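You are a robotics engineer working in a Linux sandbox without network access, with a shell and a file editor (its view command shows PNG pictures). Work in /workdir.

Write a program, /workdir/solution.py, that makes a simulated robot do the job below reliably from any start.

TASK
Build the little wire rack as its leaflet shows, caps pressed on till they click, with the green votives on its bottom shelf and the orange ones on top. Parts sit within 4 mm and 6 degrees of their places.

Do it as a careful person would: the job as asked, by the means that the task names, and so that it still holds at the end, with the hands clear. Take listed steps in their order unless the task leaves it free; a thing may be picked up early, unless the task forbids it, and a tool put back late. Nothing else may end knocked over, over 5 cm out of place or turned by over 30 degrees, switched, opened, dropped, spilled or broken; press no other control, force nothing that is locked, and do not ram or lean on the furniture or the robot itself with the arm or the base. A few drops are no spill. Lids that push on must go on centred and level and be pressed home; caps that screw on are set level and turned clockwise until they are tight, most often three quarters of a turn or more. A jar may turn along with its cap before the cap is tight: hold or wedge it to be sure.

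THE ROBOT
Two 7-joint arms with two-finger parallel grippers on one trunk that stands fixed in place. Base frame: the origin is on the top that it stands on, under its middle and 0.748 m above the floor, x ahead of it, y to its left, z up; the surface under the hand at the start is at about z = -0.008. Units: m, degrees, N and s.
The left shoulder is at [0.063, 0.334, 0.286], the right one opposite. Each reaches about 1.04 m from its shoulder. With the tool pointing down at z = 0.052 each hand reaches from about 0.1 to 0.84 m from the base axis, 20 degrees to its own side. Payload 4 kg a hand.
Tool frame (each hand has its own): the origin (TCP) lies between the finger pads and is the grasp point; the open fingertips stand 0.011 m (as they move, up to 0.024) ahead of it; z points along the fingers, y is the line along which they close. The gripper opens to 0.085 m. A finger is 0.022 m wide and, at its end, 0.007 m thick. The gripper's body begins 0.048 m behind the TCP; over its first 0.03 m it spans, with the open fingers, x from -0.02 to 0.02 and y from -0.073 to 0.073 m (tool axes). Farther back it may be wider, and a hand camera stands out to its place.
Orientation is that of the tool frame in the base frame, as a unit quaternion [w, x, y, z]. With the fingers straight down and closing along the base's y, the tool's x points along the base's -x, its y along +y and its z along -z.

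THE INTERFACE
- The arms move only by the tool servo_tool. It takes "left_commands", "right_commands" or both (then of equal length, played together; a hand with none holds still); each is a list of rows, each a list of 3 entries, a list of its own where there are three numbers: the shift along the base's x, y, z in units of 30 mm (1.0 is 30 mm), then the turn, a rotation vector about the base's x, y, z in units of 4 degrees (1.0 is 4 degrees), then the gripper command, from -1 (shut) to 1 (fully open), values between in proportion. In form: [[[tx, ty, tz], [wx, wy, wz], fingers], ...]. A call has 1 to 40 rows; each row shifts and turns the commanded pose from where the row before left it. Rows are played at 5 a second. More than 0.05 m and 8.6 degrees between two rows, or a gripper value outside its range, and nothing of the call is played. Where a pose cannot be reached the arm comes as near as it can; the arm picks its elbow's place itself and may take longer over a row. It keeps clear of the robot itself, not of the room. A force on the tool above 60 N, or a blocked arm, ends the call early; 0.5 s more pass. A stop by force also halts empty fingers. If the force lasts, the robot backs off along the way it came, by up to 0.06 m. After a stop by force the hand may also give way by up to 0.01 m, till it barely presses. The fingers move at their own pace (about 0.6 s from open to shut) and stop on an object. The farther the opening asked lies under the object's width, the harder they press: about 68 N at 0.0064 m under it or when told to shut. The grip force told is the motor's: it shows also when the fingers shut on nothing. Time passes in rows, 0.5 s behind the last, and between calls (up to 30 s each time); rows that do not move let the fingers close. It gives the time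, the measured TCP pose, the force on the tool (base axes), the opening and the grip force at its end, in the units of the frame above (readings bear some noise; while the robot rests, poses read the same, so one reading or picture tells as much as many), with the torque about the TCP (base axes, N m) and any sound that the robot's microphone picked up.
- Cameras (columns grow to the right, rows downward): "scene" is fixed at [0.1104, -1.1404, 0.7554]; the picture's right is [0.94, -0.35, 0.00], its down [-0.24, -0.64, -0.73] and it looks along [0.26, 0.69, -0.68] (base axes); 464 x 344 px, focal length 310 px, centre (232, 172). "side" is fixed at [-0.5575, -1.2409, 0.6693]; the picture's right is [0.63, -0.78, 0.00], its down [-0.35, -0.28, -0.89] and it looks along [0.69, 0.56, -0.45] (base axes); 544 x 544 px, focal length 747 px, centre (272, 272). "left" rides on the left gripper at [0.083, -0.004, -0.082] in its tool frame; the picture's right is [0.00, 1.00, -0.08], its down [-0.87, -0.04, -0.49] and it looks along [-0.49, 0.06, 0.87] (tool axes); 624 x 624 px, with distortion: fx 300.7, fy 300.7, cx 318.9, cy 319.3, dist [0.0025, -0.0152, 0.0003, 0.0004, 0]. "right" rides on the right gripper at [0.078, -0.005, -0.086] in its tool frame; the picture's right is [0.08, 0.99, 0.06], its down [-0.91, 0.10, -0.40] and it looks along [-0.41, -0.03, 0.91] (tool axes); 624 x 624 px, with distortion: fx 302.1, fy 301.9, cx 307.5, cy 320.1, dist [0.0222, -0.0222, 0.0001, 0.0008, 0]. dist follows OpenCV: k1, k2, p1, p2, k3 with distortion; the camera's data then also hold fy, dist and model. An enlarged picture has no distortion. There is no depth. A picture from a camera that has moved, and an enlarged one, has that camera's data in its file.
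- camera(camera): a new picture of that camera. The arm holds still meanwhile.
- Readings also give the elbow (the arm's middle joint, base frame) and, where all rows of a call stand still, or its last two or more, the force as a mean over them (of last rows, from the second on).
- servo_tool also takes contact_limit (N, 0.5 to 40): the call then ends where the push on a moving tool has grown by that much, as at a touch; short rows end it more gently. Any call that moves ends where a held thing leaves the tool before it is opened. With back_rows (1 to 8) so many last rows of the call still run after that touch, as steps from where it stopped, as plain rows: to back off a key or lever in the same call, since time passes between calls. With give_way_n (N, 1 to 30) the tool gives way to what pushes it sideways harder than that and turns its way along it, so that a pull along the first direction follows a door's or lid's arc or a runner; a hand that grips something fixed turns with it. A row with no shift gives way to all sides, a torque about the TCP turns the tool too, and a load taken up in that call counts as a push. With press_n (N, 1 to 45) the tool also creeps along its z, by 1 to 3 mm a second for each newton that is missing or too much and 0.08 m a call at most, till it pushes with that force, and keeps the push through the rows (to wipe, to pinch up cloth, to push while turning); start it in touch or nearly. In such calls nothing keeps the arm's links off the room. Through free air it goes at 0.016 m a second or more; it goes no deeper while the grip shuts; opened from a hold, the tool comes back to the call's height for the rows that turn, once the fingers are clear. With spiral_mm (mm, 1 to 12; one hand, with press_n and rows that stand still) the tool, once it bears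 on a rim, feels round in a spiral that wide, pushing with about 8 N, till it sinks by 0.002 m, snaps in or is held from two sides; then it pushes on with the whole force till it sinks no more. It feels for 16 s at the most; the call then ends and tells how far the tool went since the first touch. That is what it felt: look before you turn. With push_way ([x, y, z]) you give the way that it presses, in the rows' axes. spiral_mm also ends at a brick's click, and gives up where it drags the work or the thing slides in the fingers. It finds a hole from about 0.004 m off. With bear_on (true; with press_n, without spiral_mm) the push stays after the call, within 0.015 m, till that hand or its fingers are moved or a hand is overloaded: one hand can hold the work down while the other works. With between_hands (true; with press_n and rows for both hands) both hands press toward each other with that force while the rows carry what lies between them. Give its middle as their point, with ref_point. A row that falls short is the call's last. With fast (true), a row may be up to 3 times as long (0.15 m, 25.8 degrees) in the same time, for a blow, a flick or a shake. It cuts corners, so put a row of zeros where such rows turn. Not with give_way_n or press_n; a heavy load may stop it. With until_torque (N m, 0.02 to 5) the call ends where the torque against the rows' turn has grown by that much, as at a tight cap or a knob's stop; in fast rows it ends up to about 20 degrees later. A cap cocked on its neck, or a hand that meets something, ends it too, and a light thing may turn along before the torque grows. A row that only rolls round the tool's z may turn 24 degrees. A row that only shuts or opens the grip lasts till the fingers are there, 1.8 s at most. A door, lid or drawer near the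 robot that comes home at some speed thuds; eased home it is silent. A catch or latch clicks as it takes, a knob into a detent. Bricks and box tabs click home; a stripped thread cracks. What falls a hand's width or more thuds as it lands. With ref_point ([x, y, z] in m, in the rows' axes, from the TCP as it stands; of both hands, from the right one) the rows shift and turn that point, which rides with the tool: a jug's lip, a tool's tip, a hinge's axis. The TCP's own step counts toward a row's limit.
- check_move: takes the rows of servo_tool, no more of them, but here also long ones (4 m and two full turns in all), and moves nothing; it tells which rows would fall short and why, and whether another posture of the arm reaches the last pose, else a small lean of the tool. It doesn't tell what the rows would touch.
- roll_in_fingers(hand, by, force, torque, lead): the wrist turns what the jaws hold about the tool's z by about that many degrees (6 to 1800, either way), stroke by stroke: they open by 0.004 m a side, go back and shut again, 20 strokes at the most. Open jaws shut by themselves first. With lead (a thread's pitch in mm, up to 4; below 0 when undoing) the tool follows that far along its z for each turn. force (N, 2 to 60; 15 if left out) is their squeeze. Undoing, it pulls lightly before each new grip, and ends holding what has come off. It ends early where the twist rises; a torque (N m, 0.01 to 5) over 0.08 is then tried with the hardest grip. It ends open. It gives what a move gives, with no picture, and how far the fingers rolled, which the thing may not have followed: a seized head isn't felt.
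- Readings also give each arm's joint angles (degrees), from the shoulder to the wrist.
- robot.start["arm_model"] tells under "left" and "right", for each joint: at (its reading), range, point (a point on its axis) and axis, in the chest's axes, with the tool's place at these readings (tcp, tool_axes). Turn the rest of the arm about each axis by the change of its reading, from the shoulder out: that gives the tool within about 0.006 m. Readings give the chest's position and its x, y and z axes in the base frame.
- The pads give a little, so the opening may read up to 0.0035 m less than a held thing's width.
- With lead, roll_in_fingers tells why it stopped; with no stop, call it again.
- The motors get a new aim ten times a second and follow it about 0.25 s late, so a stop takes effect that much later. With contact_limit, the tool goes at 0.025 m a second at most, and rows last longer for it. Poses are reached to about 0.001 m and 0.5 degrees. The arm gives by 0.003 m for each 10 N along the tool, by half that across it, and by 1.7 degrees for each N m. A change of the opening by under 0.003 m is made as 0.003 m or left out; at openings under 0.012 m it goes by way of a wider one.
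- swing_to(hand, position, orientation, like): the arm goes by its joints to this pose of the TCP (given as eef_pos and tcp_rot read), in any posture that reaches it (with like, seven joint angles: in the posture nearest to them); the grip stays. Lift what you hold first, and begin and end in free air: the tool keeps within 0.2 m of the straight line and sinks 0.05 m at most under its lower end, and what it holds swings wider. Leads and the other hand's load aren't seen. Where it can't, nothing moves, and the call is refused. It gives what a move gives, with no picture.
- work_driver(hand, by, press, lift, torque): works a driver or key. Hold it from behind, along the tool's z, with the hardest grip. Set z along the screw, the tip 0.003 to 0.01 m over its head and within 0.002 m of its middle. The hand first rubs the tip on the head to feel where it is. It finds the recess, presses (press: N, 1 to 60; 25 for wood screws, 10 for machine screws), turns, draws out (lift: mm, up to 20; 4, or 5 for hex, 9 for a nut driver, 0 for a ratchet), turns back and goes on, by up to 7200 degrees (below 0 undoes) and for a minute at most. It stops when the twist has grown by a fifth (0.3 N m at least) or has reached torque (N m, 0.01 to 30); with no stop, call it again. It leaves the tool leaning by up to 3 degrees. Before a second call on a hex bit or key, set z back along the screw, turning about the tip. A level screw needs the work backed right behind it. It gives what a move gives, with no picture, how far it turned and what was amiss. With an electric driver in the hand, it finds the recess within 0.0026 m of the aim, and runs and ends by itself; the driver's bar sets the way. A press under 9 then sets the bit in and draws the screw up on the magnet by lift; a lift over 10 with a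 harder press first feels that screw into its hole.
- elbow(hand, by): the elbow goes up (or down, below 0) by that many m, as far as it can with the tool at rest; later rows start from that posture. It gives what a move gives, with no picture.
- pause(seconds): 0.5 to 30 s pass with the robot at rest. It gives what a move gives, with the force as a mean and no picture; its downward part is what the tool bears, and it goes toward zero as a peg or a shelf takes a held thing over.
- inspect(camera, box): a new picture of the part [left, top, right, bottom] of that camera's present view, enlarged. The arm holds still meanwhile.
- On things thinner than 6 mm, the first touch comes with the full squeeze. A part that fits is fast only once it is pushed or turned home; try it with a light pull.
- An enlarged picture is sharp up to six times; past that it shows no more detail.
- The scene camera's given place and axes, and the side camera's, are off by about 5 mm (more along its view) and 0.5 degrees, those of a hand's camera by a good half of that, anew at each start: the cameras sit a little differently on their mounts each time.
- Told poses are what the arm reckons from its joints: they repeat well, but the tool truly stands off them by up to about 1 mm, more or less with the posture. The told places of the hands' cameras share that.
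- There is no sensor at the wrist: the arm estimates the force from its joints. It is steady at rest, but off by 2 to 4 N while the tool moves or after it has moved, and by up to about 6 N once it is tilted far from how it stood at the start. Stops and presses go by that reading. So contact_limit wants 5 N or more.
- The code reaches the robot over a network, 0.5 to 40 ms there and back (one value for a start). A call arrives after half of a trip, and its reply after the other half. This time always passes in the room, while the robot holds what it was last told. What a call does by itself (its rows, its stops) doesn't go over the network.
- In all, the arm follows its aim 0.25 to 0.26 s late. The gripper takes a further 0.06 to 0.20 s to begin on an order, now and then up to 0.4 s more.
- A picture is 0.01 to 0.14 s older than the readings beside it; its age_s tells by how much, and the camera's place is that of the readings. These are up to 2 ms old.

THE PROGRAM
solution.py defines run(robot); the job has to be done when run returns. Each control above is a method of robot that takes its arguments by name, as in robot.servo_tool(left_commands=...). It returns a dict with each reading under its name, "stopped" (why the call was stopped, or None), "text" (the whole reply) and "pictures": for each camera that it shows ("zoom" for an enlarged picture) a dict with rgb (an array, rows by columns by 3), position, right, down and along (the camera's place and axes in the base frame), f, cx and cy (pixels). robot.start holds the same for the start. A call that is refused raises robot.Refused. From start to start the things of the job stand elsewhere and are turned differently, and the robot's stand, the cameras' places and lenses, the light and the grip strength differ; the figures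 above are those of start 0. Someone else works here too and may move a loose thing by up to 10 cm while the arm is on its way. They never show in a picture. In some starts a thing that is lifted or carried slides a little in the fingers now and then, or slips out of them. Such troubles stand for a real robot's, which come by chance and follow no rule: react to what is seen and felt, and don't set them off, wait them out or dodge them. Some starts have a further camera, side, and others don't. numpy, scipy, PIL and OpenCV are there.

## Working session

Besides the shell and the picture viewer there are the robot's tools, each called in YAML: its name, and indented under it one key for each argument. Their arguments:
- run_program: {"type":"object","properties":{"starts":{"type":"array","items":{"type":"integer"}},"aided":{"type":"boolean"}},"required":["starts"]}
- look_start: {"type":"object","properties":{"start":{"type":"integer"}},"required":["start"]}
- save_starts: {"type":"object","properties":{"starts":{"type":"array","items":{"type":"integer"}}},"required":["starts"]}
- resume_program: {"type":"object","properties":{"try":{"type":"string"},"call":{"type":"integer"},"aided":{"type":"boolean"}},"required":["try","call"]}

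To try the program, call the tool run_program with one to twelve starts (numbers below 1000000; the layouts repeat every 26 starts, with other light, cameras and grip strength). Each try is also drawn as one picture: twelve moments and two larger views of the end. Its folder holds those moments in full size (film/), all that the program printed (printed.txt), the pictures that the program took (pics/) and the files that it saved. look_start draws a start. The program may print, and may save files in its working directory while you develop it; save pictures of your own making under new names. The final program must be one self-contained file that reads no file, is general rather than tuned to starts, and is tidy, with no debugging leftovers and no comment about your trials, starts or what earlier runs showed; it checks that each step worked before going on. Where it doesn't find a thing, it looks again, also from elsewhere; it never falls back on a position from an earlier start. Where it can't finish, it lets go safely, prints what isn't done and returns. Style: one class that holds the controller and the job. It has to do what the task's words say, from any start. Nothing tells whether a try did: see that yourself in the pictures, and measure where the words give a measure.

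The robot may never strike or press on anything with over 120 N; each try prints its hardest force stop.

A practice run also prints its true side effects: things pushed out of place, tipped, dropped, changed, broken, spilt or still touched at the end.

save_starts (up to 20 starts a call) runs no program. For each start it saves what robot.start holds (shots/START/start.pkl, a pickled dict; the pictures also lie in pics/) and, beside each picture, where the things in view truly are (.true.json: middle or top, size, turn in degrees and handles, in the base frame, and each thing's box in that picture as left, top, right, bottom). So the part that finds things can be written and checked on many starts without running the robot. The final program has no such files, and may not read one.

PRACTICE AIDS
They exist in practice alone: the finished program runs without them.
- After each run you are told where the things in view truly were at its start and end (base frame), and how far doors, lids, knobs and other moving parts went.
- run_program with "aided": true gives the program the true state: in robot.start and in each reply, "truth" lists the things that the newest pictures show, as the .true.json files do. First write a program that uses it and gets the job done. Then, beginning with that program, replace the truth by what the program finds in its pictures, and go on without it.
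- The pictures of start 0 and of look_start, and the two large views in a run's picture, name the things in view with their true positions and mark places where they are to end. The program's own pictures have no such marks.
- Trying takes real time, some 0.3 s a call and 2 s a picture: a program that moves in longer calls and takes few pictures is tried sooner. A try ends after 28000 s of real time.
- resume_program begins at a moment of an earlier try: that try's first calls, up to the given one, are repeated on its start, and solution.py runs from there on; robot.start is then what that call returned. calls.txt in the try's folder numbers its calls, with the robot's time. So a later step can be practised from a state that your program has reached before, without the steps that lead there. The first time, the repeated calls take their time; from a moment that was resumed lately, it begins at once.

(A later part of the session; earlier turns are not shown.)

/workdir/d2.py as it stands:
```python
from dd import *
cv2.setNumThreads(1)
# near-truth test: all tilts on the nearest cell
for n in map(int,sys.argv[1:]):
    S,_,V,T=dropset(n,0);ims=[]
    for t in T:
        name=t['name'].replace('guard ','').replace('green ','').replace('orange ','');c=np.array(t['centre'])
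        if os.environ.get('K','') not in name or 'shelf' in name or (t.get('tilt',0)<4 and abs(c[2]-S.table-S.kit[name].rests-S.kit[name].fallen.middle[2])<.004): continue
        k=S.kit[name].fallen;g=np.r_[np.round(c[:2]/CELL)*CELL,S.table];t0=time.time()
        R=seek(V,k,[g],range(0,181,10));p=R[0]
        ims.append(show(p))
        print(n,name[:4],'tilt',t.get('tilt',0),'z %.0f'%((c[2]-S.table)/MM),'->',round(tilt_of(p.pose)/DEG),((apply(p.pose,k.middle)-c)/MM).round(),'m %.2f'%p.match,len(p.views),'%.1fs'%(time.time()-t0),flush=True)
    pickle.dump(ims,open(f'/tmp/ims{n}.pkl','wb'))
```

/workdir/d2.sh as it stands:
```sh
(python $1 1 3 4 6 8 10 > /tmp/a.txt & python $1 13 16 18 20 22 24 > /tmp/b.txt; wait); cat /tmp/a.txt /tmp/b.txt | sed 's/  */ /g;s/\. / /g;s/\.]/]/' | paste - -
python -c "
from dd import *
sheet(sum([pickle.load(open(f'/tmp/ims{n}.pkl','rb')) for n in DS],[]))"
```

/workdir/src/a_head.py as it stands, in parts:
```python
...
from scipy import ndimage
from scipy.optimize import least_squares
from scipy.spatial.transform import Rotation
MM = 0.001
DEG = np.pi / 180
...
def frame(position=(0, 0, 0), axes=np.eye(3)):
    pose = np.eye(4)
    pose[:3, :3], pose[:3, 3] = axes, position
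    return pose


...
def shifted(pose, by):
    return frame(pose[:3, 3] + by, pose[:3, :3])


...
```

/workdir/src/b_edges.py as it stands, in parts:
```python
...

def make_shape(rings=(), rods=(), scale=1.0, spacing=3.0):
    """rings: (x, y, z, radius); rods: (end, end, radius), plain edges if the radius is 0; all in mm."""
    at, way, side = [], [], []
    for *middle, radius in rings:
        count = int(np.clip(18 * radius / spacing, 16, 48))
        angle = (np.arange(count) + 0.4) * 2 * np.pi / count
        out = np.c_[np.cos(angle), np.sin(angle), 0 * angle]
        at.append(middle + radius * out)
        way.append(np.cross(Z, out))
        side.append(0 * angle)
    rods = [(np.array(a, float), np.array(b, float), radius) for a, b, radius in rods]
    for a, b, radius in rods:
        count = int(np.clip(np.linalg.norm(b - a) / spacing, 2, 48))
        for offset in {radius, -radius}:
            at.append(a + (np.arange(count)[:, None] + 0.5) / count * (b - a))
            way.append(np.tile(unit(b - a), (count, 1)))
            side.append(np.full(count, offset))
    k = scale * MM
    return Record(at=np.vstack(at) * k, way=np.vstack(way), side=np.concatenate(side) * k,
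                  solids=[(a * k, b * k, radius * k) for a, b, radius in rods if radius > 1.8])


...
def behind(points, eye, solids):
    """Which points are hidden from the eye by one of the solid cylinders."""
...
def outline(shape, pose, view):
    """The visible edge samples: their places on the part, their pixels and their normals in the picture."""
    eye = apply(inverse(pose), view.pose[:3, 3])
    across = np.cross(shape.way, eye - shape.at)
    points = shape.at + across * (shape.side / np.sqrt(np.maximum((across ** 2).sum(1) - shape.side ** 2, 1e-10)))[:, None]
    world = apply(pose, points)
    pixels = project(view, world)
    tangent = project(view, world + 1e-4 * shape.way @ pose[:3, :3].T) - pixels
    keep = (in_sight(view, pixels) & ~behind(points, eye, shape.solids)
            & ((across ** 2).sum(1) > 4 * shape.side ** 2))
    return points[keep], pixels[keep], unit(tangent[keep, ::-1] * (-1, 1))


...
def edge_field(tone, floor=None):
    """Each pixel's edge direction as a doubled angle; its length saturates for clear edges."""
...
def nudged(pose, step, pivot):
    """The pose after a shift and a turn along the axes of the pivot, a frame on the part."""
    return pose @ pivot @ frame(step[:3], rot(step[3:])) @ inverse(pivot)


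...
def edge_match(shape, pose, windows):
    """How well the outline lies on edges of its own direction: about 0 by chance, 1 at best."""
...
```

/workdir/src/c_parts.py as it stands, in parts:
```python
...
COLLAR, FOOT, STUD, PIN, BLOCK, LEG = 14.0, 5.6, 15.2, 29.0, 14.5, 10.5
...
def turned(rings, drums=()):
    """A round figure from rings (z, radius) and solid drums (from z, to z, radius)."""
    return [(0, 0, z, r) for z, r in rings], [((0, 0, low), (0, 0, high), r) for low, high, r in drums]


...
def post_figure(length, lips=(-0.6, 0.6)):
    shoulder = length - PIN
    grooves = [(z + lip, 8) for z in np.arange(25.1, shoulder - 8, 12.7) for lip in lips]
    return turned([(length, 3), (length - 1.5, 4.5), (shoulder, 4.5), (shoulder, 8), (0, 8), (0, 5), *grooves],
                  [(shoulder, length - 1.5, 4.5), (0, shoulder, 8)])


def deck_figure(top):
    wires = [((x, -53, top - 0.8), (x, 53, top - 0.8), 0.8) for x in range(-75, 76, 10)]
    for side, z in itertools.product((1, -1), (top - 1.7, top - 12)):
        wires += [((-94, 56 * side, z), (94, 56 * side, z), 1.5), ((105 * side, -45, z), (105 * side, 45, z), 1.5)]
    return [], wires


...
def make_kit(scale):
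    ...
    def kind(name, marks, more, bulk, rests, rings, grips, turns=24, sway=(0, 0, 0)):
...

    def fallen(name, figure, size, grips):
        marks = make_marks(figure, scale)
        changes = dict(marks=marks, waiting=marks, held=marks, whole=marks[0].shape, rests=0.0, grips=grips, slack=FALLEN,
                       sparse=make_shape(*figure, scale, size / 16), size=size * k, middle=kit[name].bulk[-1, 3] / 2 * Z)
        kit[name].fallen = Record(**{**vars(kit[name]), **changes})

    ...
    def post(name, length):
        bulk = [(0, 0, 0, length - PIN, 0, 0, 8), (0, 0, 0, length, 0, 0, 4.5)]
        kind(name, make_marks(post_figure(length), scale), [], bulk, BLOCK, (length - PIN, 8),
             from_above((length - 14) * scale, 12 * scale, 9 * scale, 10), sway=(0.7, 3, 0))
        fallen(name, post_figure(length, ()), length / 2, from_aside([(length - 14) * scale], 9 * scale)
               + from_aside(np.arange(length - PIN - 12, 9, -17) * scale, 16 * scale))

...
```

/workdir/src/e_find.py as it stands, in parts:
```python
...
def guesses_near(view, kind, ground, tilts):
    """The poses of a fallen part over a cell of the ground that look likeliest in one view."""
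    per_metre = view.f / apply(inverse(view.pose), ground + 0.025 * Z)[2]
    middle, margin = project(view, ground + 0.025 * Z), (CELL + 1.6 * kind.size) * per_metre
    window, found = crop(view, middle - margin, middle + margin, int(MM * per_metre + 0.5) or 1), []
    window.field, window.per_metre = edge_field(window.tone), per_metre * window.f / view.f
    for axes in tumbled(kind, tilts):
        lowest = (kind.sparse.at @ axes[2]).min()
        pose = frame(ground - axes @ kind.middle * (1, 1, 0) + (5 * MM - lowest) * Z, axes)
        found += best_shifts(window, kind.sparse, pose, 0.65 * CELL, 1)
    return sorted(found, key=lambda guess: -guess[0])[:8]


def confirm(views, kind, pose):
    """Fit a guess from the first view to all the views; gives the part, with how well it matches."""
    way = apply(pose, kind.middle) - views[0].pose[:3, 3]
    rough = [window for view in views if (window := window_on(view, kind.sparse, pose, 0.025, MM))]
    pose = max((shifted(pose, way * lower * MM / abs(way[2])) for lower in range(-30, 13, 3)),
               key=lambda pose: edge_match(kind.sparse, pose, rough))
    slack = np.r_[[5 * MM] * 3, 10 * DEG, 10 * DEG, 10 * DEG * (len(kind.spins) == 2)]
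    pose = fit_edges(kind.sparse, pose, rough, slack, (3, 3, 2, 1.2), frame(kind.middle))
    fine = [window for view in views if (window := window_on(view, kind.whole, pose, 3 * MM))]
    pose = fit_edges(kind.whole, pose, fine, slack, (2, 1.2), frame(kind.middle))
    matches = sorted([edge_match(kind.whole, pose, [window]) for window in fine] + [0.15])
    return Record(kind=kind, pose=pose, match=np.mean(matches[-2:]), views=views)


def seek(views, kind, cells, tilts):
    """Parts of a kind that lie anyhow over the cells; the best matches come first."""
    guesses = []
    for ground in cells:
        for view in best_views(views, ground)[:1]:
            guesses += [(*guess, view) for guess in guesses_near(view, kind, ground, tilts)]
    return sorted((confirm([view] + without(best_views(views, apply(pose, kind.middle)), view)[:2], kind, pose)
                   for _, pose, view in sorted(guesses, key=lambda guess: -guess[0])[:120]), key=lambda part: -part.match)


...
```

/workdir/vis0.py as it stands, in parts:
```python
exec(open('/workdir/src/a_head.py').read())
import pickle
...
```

View /workdir/v/a.png

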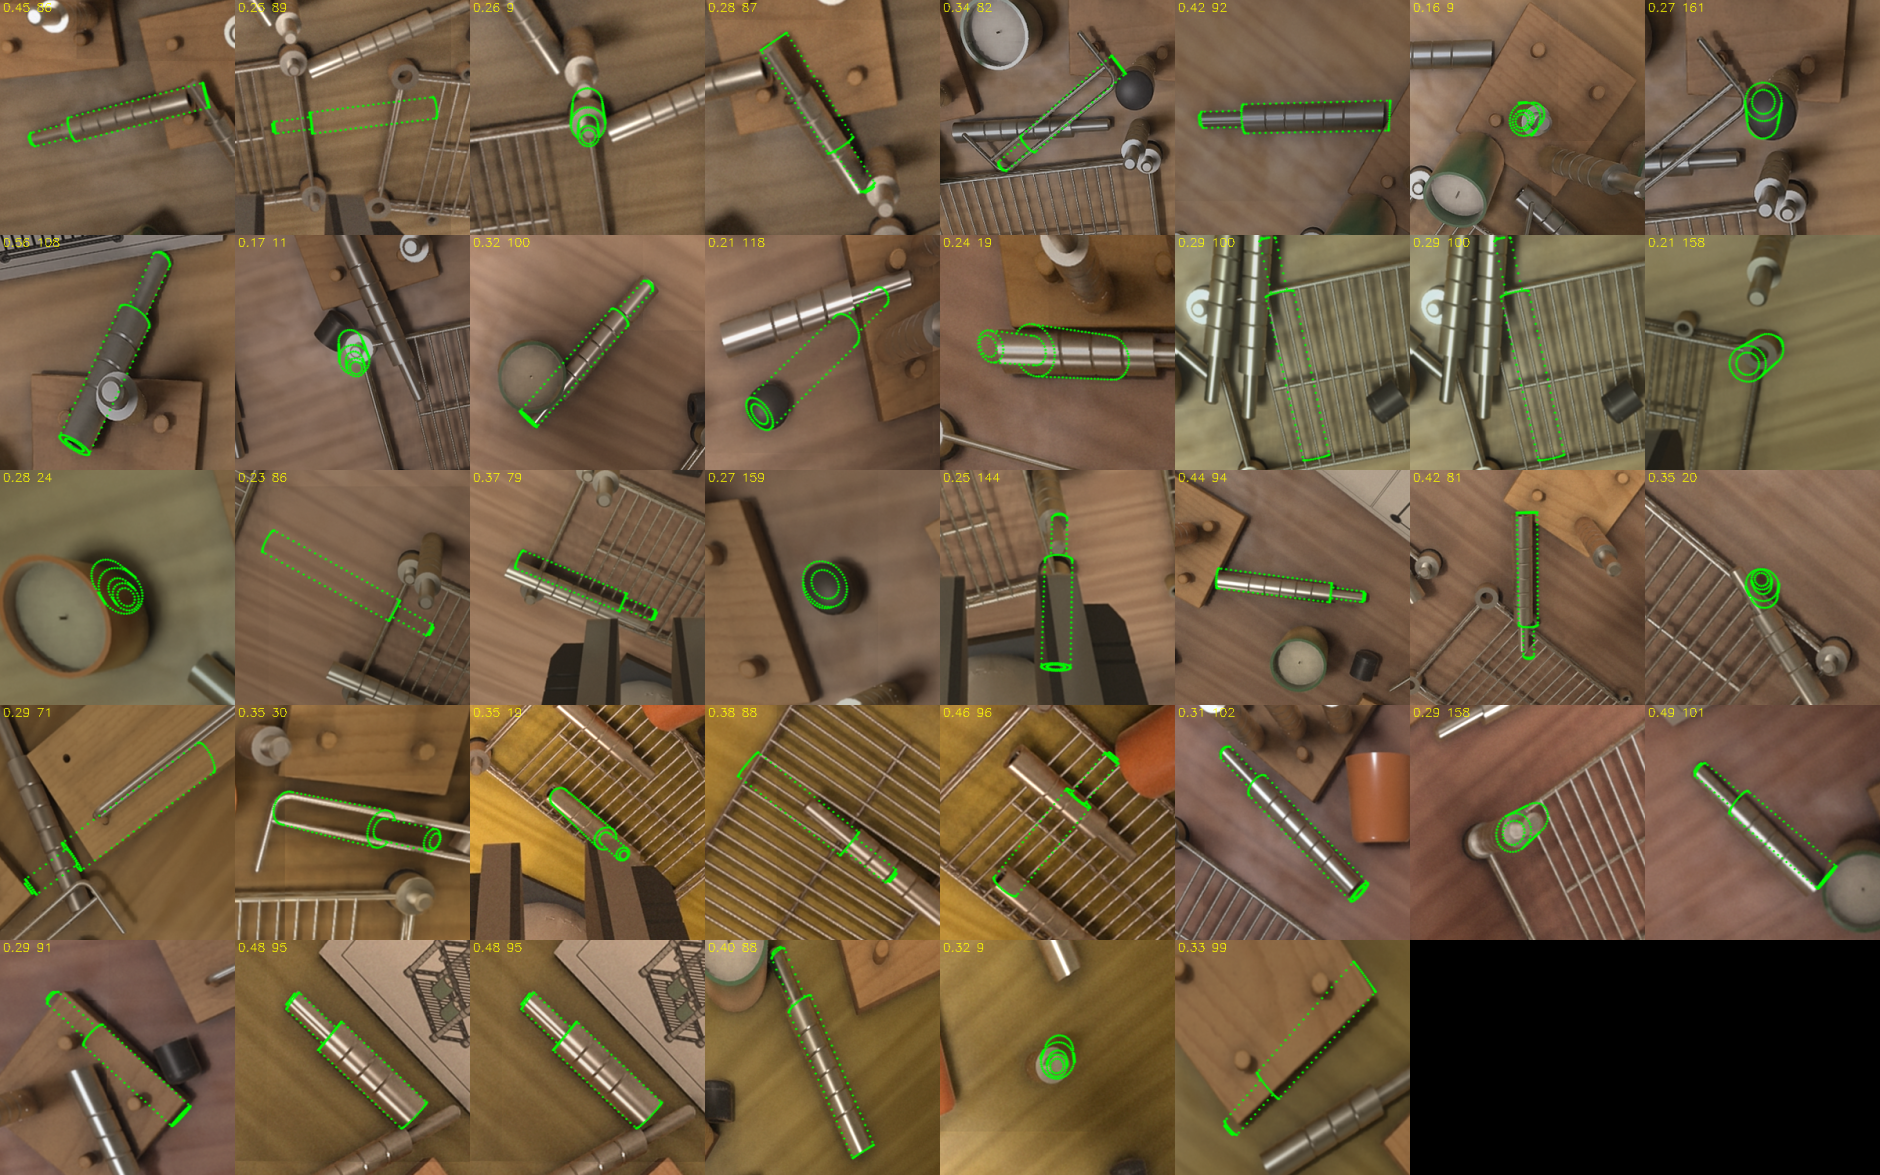

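```bash
cd /workdir && python - <<'E'
p='src/b_edges.py';s=open(p).read()
s=s.replace('''def make_shape(rings=(), rods=(), scale=1.0, spacing=3.0):''','''def make_shape(rings=(), rods=(), scale=1.0, spacing=3.0, shiny=False):''')
s=s.replace('''plain edges if the radius is 0; all in mm."""''','''plain edges if the radius is 0; all in mm.

    In a shiny shape, rods that lie within others stand for streaks of light on them.
    """''')
s=s.replace("side=np.concatenate(side) * k,\n","side=np.concatenate(side) * k, shiny=shiny,\n")
s=s.replace("~behind(points, eye, shape.solids)\n","(~behind(points, eye, shape.solids) | (shape.side * shape.shiny != 0))\n")
open(p,'w').write(s)
p='src/c_parts.py';s=open(p).read()
s=s.replace('''def deck_figure(top):''','''def sheen_figure(length):
    """A post as it shows from afar: grooves across it, and streaks of light between them."""
    streaks = [(0, 12.7 * ((length - PIN + 1) // 12.7), r) for r in (8, 6, 4.3, 2.6, 0.9)]
    streaks += [(length - 27, length - 1.5, r) for r in (4.5, 3.2, 1.9, 0.6)]
    return post_figure(length, (-0.2, 0.2))[0], turned([], streaks)[1]


def deck_figure(top):''')
s=s.replace("def fallen(name, figure, size, grips):","def fallen(name, figure, size, grips, sparse=None):").replace("sparse=make_shape(*figure, scale, size / 16)","sparse=sparse or make_shape(*figure, scale, size / 12)")
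s=s.replace("fallen(name, post_figure(length, ()), length / 2","fallen(name, post_figure(length), length / 2").replace("* scale, 16 * scale))","* scale, 16 * scale),\n               make_shape(*sheen_figure(length), scale, 12.6, True))")
open(p,'w').write(s)
p='src/e_find.py';s=open(p).read()
s=s.replace("    window.field, window.per_metre = edge_field(window.tone), per_metre * window.f / view.f\n","    window.field, window.per_metre = cv2.blur(edge_field(window.tone), (3, 3)), per_metre * window.f / view.f\n")
s=s.replace('''    pose = max((shifted(pose, way''','''    for window in rough:
        window.field = cv2.blur(window.field, (3, 3))
    pose = max((shifted(pose, way''')
a=s.index("    slack = np.r_[[5 * MM] * 3, 10 * DEG");b=s.index("    fine = [window for view")
s=s[:a]+'''    slack = np.r_[[2 * MM] * 3, np.array([1, 1, len(kind.spins) == 2]) * 2 * MM / kind.size]
    step = minimize(lambda step: -edge_match(kind.sparse, nudged(pose, step * slack, frame(kind.middle)), rough), np.zeros(6),
                    method="Nelder-Mead", options=dict(initial_simplex=np.eye(7, 6, -1) * 2, maxfev=150)).x
    pose = nudged(pose, step * slack, frame(kind.middle))
'''+s[b:]
s=s.replace("match=np.mean(matches[-2:]), views=views)","match=np.mean(matches[-2:]), views=views, rough=np.mean(sorted([edge_match(kind.sparse, pose, [w]) for w in rough]+[.15])[-2:]))")
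s=s.replace("[:120]), key=lambda part: -part.match)","[:120]), key=lambda part: -part.match - part.rough)")
open(p,'w').write(s)
p='src/a_head.py';s=open(p).read()
s=s.replace("import least_squares","import least_squares, minimize")
open(p,'w').write(s)
s=open('d2.py').read()
s=s.replace("range(0,181,10)","range(50,131,10) if 'post' in name else range(0,181,10)").replace("'m %.2f'%p.match","'m %.2f %.2f'%(p.match,p.rough)").replace("or 'shelf' in name or","or 'shelf' in name or ('post' in name and t.get('tilt',0)<20) or")
open('d2.py','w').write(s)
E
K=post sh d2.sh d2.py
```

```text
1 long tilt 101 z 15 -> 100 [-1 1 1] m 0.42 0.29 3 8.2s	1 long tilt 90 z 8 -> 44 [ 3 19 18] m 0.30 0.29 3 7.9s
1 shor tilt 70 z 23 -> 74 [-0 -4 -7] m 0.25 0.26 3 5.9s	3 long tilt 90 z 8 -> 129 [ 1 -43 3] m 0.21 0.29 3 7.6s
3 long tilt 90 z 9 -> 98 [-1 -2 13] m 0.26 0.27 3 7.7s	3 shor tilt 109 z 20 -> 108 [-1 -0 1] m 0.42 0.31 3 5.8s
4 long tilt 86 z 25 -> 131 [15 -5 31] m 0.20 0.30 3 7.1s	4 long tilt 90 z 7 -> 135 [18 7 43] m 0.14 0.24 3 7.4s
4 shor tilt 81 z 14 -> 81 [ 0 -0 0] m 0.42 0.31 3 5.6s	6 shor tilt 90 z 8 -> 91 [ 0 -0 1] m 0.37 0.32 3 6.1s
8 long tilt 84 z 26 -> 53 [ 11 -16 6] m 0.19 0.31 3 8.2s	8 long tilt 90 z 26 -> 53 [23 0 6] m 0.19 0.31 3 8.4s
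8 shor tilt 90 z 7 -> 136 [ 7 -16 55] m 0.25 0.33 3 5.7s	10 long tilt 90 z 29 -> 46 [ 4 24 7] m 0.32 0.31 3 6.1s
13 long tilt 90 z 8 -> 81 [ 0 1 -2] m 0.29 0.26 3 7.6s	13 long tilt 92 z 20 -> 61 [18 11 22] m 0.24 0.28 3 7.8s
13 shor tilt 90 z 28 -> 158 [16 -4 25] m 0.23 0.30 3 5.9s	16 long tilt 90 z 7 -> 133 [ 7 -15 37] m 0.19 0.28 3 8.5s
18 long tilt 90 z 27 -> 133 [38 73 19] m 0.21 0.24 3 6.0s	18 shor tilt 90 z 21 -> 40 [ 42 -15 -15] m 0.27 0.38 3 5.4s
18 shor tilt 90 z 27 -> 93 [-7 17 -8] m 0.34 0.40 3 5.2s	20 long tilt 90 z 8 -> 49 [ -2 -18 35] m 0.21 0.23 3 7.3s
20 shor tilt 90 z 8 -> 104 [ 0 -3 4] m 0.21 0.27 3 5.3s	20 shor tilt 90 z 21 -> 128 [ -2 -28 56] m 0.23 0.24 3 5.3s
22 shor tilt 90 z 8 -> 50 [-47 -32 32] m 0.21 0.29 3 5.6s	22 shor tilt 90 z 8 -> 50 [-17 11 32] m 0.21 0.29 3 5.8s
24 long tilt 90 z 8 -> 97 [-1 -3 -3] m 0.20 0.21 3 8.2s	24 shor tilt 90 z 8 -> 92 [ 4 -16 -2] m 0.19 0.24 3 5.8s
```

View /workdir/v/a.png

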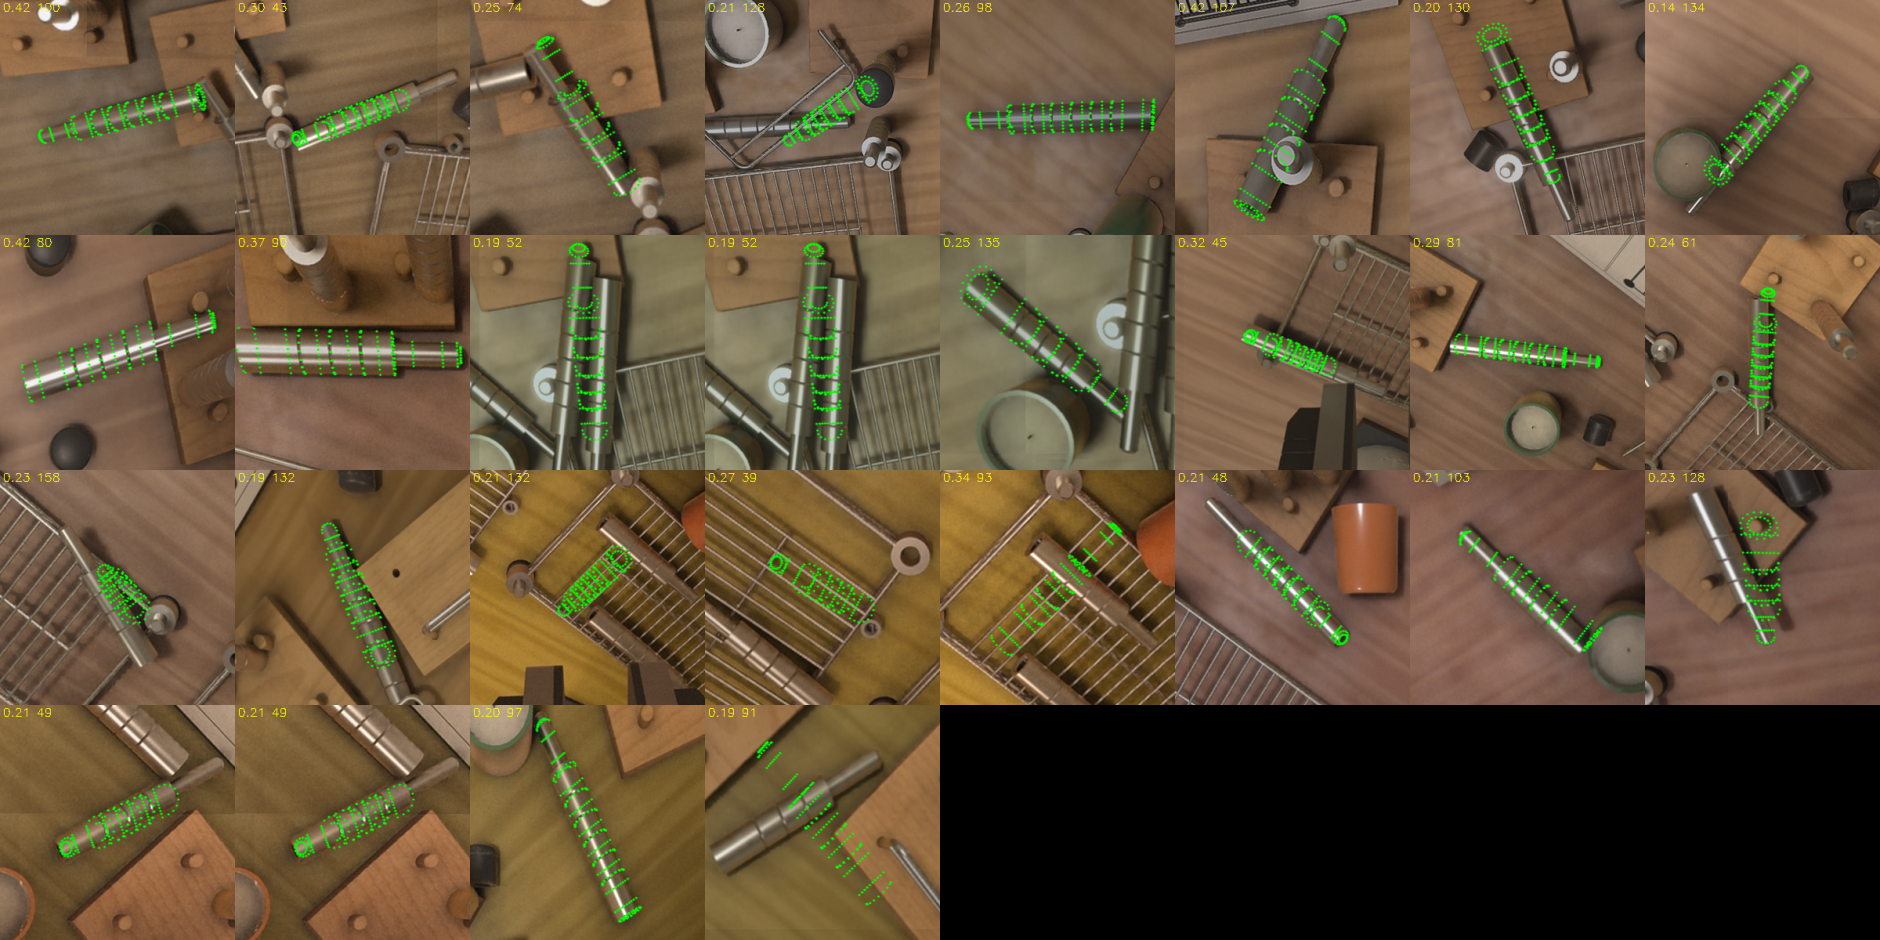

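```bash
cd /workdir && ls && wc -l src/*.py && cat mk.sh
```

```text
E0.pkl
base.py
c1.py
cal.pkl
cfg.txt
d1.py
d2.py
d2.sh
dbg.py
dd.py
dev.py
ds.py
e1.py
e2.py
e3.py
e4.py
f1.py
f2.py
f3.py
fl.py
found
g1.py
g2.py
g3.py
h1.py
kin0.py
lay.py
lf1.py
lf2.py
lg.sh
like.py
log.txt
m1.py
m2.py
m3.py
m4.py
m5.py
mk.sh
mont.py
ov.sh
p1.py
p2.py
p3.py
p4.py
p5.py
pics
plotlay.py
q1.py
rp.py
runs
s1.py
s2.py
s3.py
s4.py
s5.py
shots
solution.py
src
src_v1
start0
sv.py
t0.py
t1.py
t2.py
t3.py
t4.py
v
vis0.py
   76 src/a_head.py
  278 src/b_edges.py
  218 src/c_parts.py
   72 src/d_hand.py
  306 src/e_find.py
  144 src/f_arm.py
  546 src/g_job.py
 1640 total
cd /workdir; if [ "$1" = final ]; then cat src/*.py > solution.py; else cat src/*.py dbg.py $1 > solution.py; fi; python -c "import solution"
```

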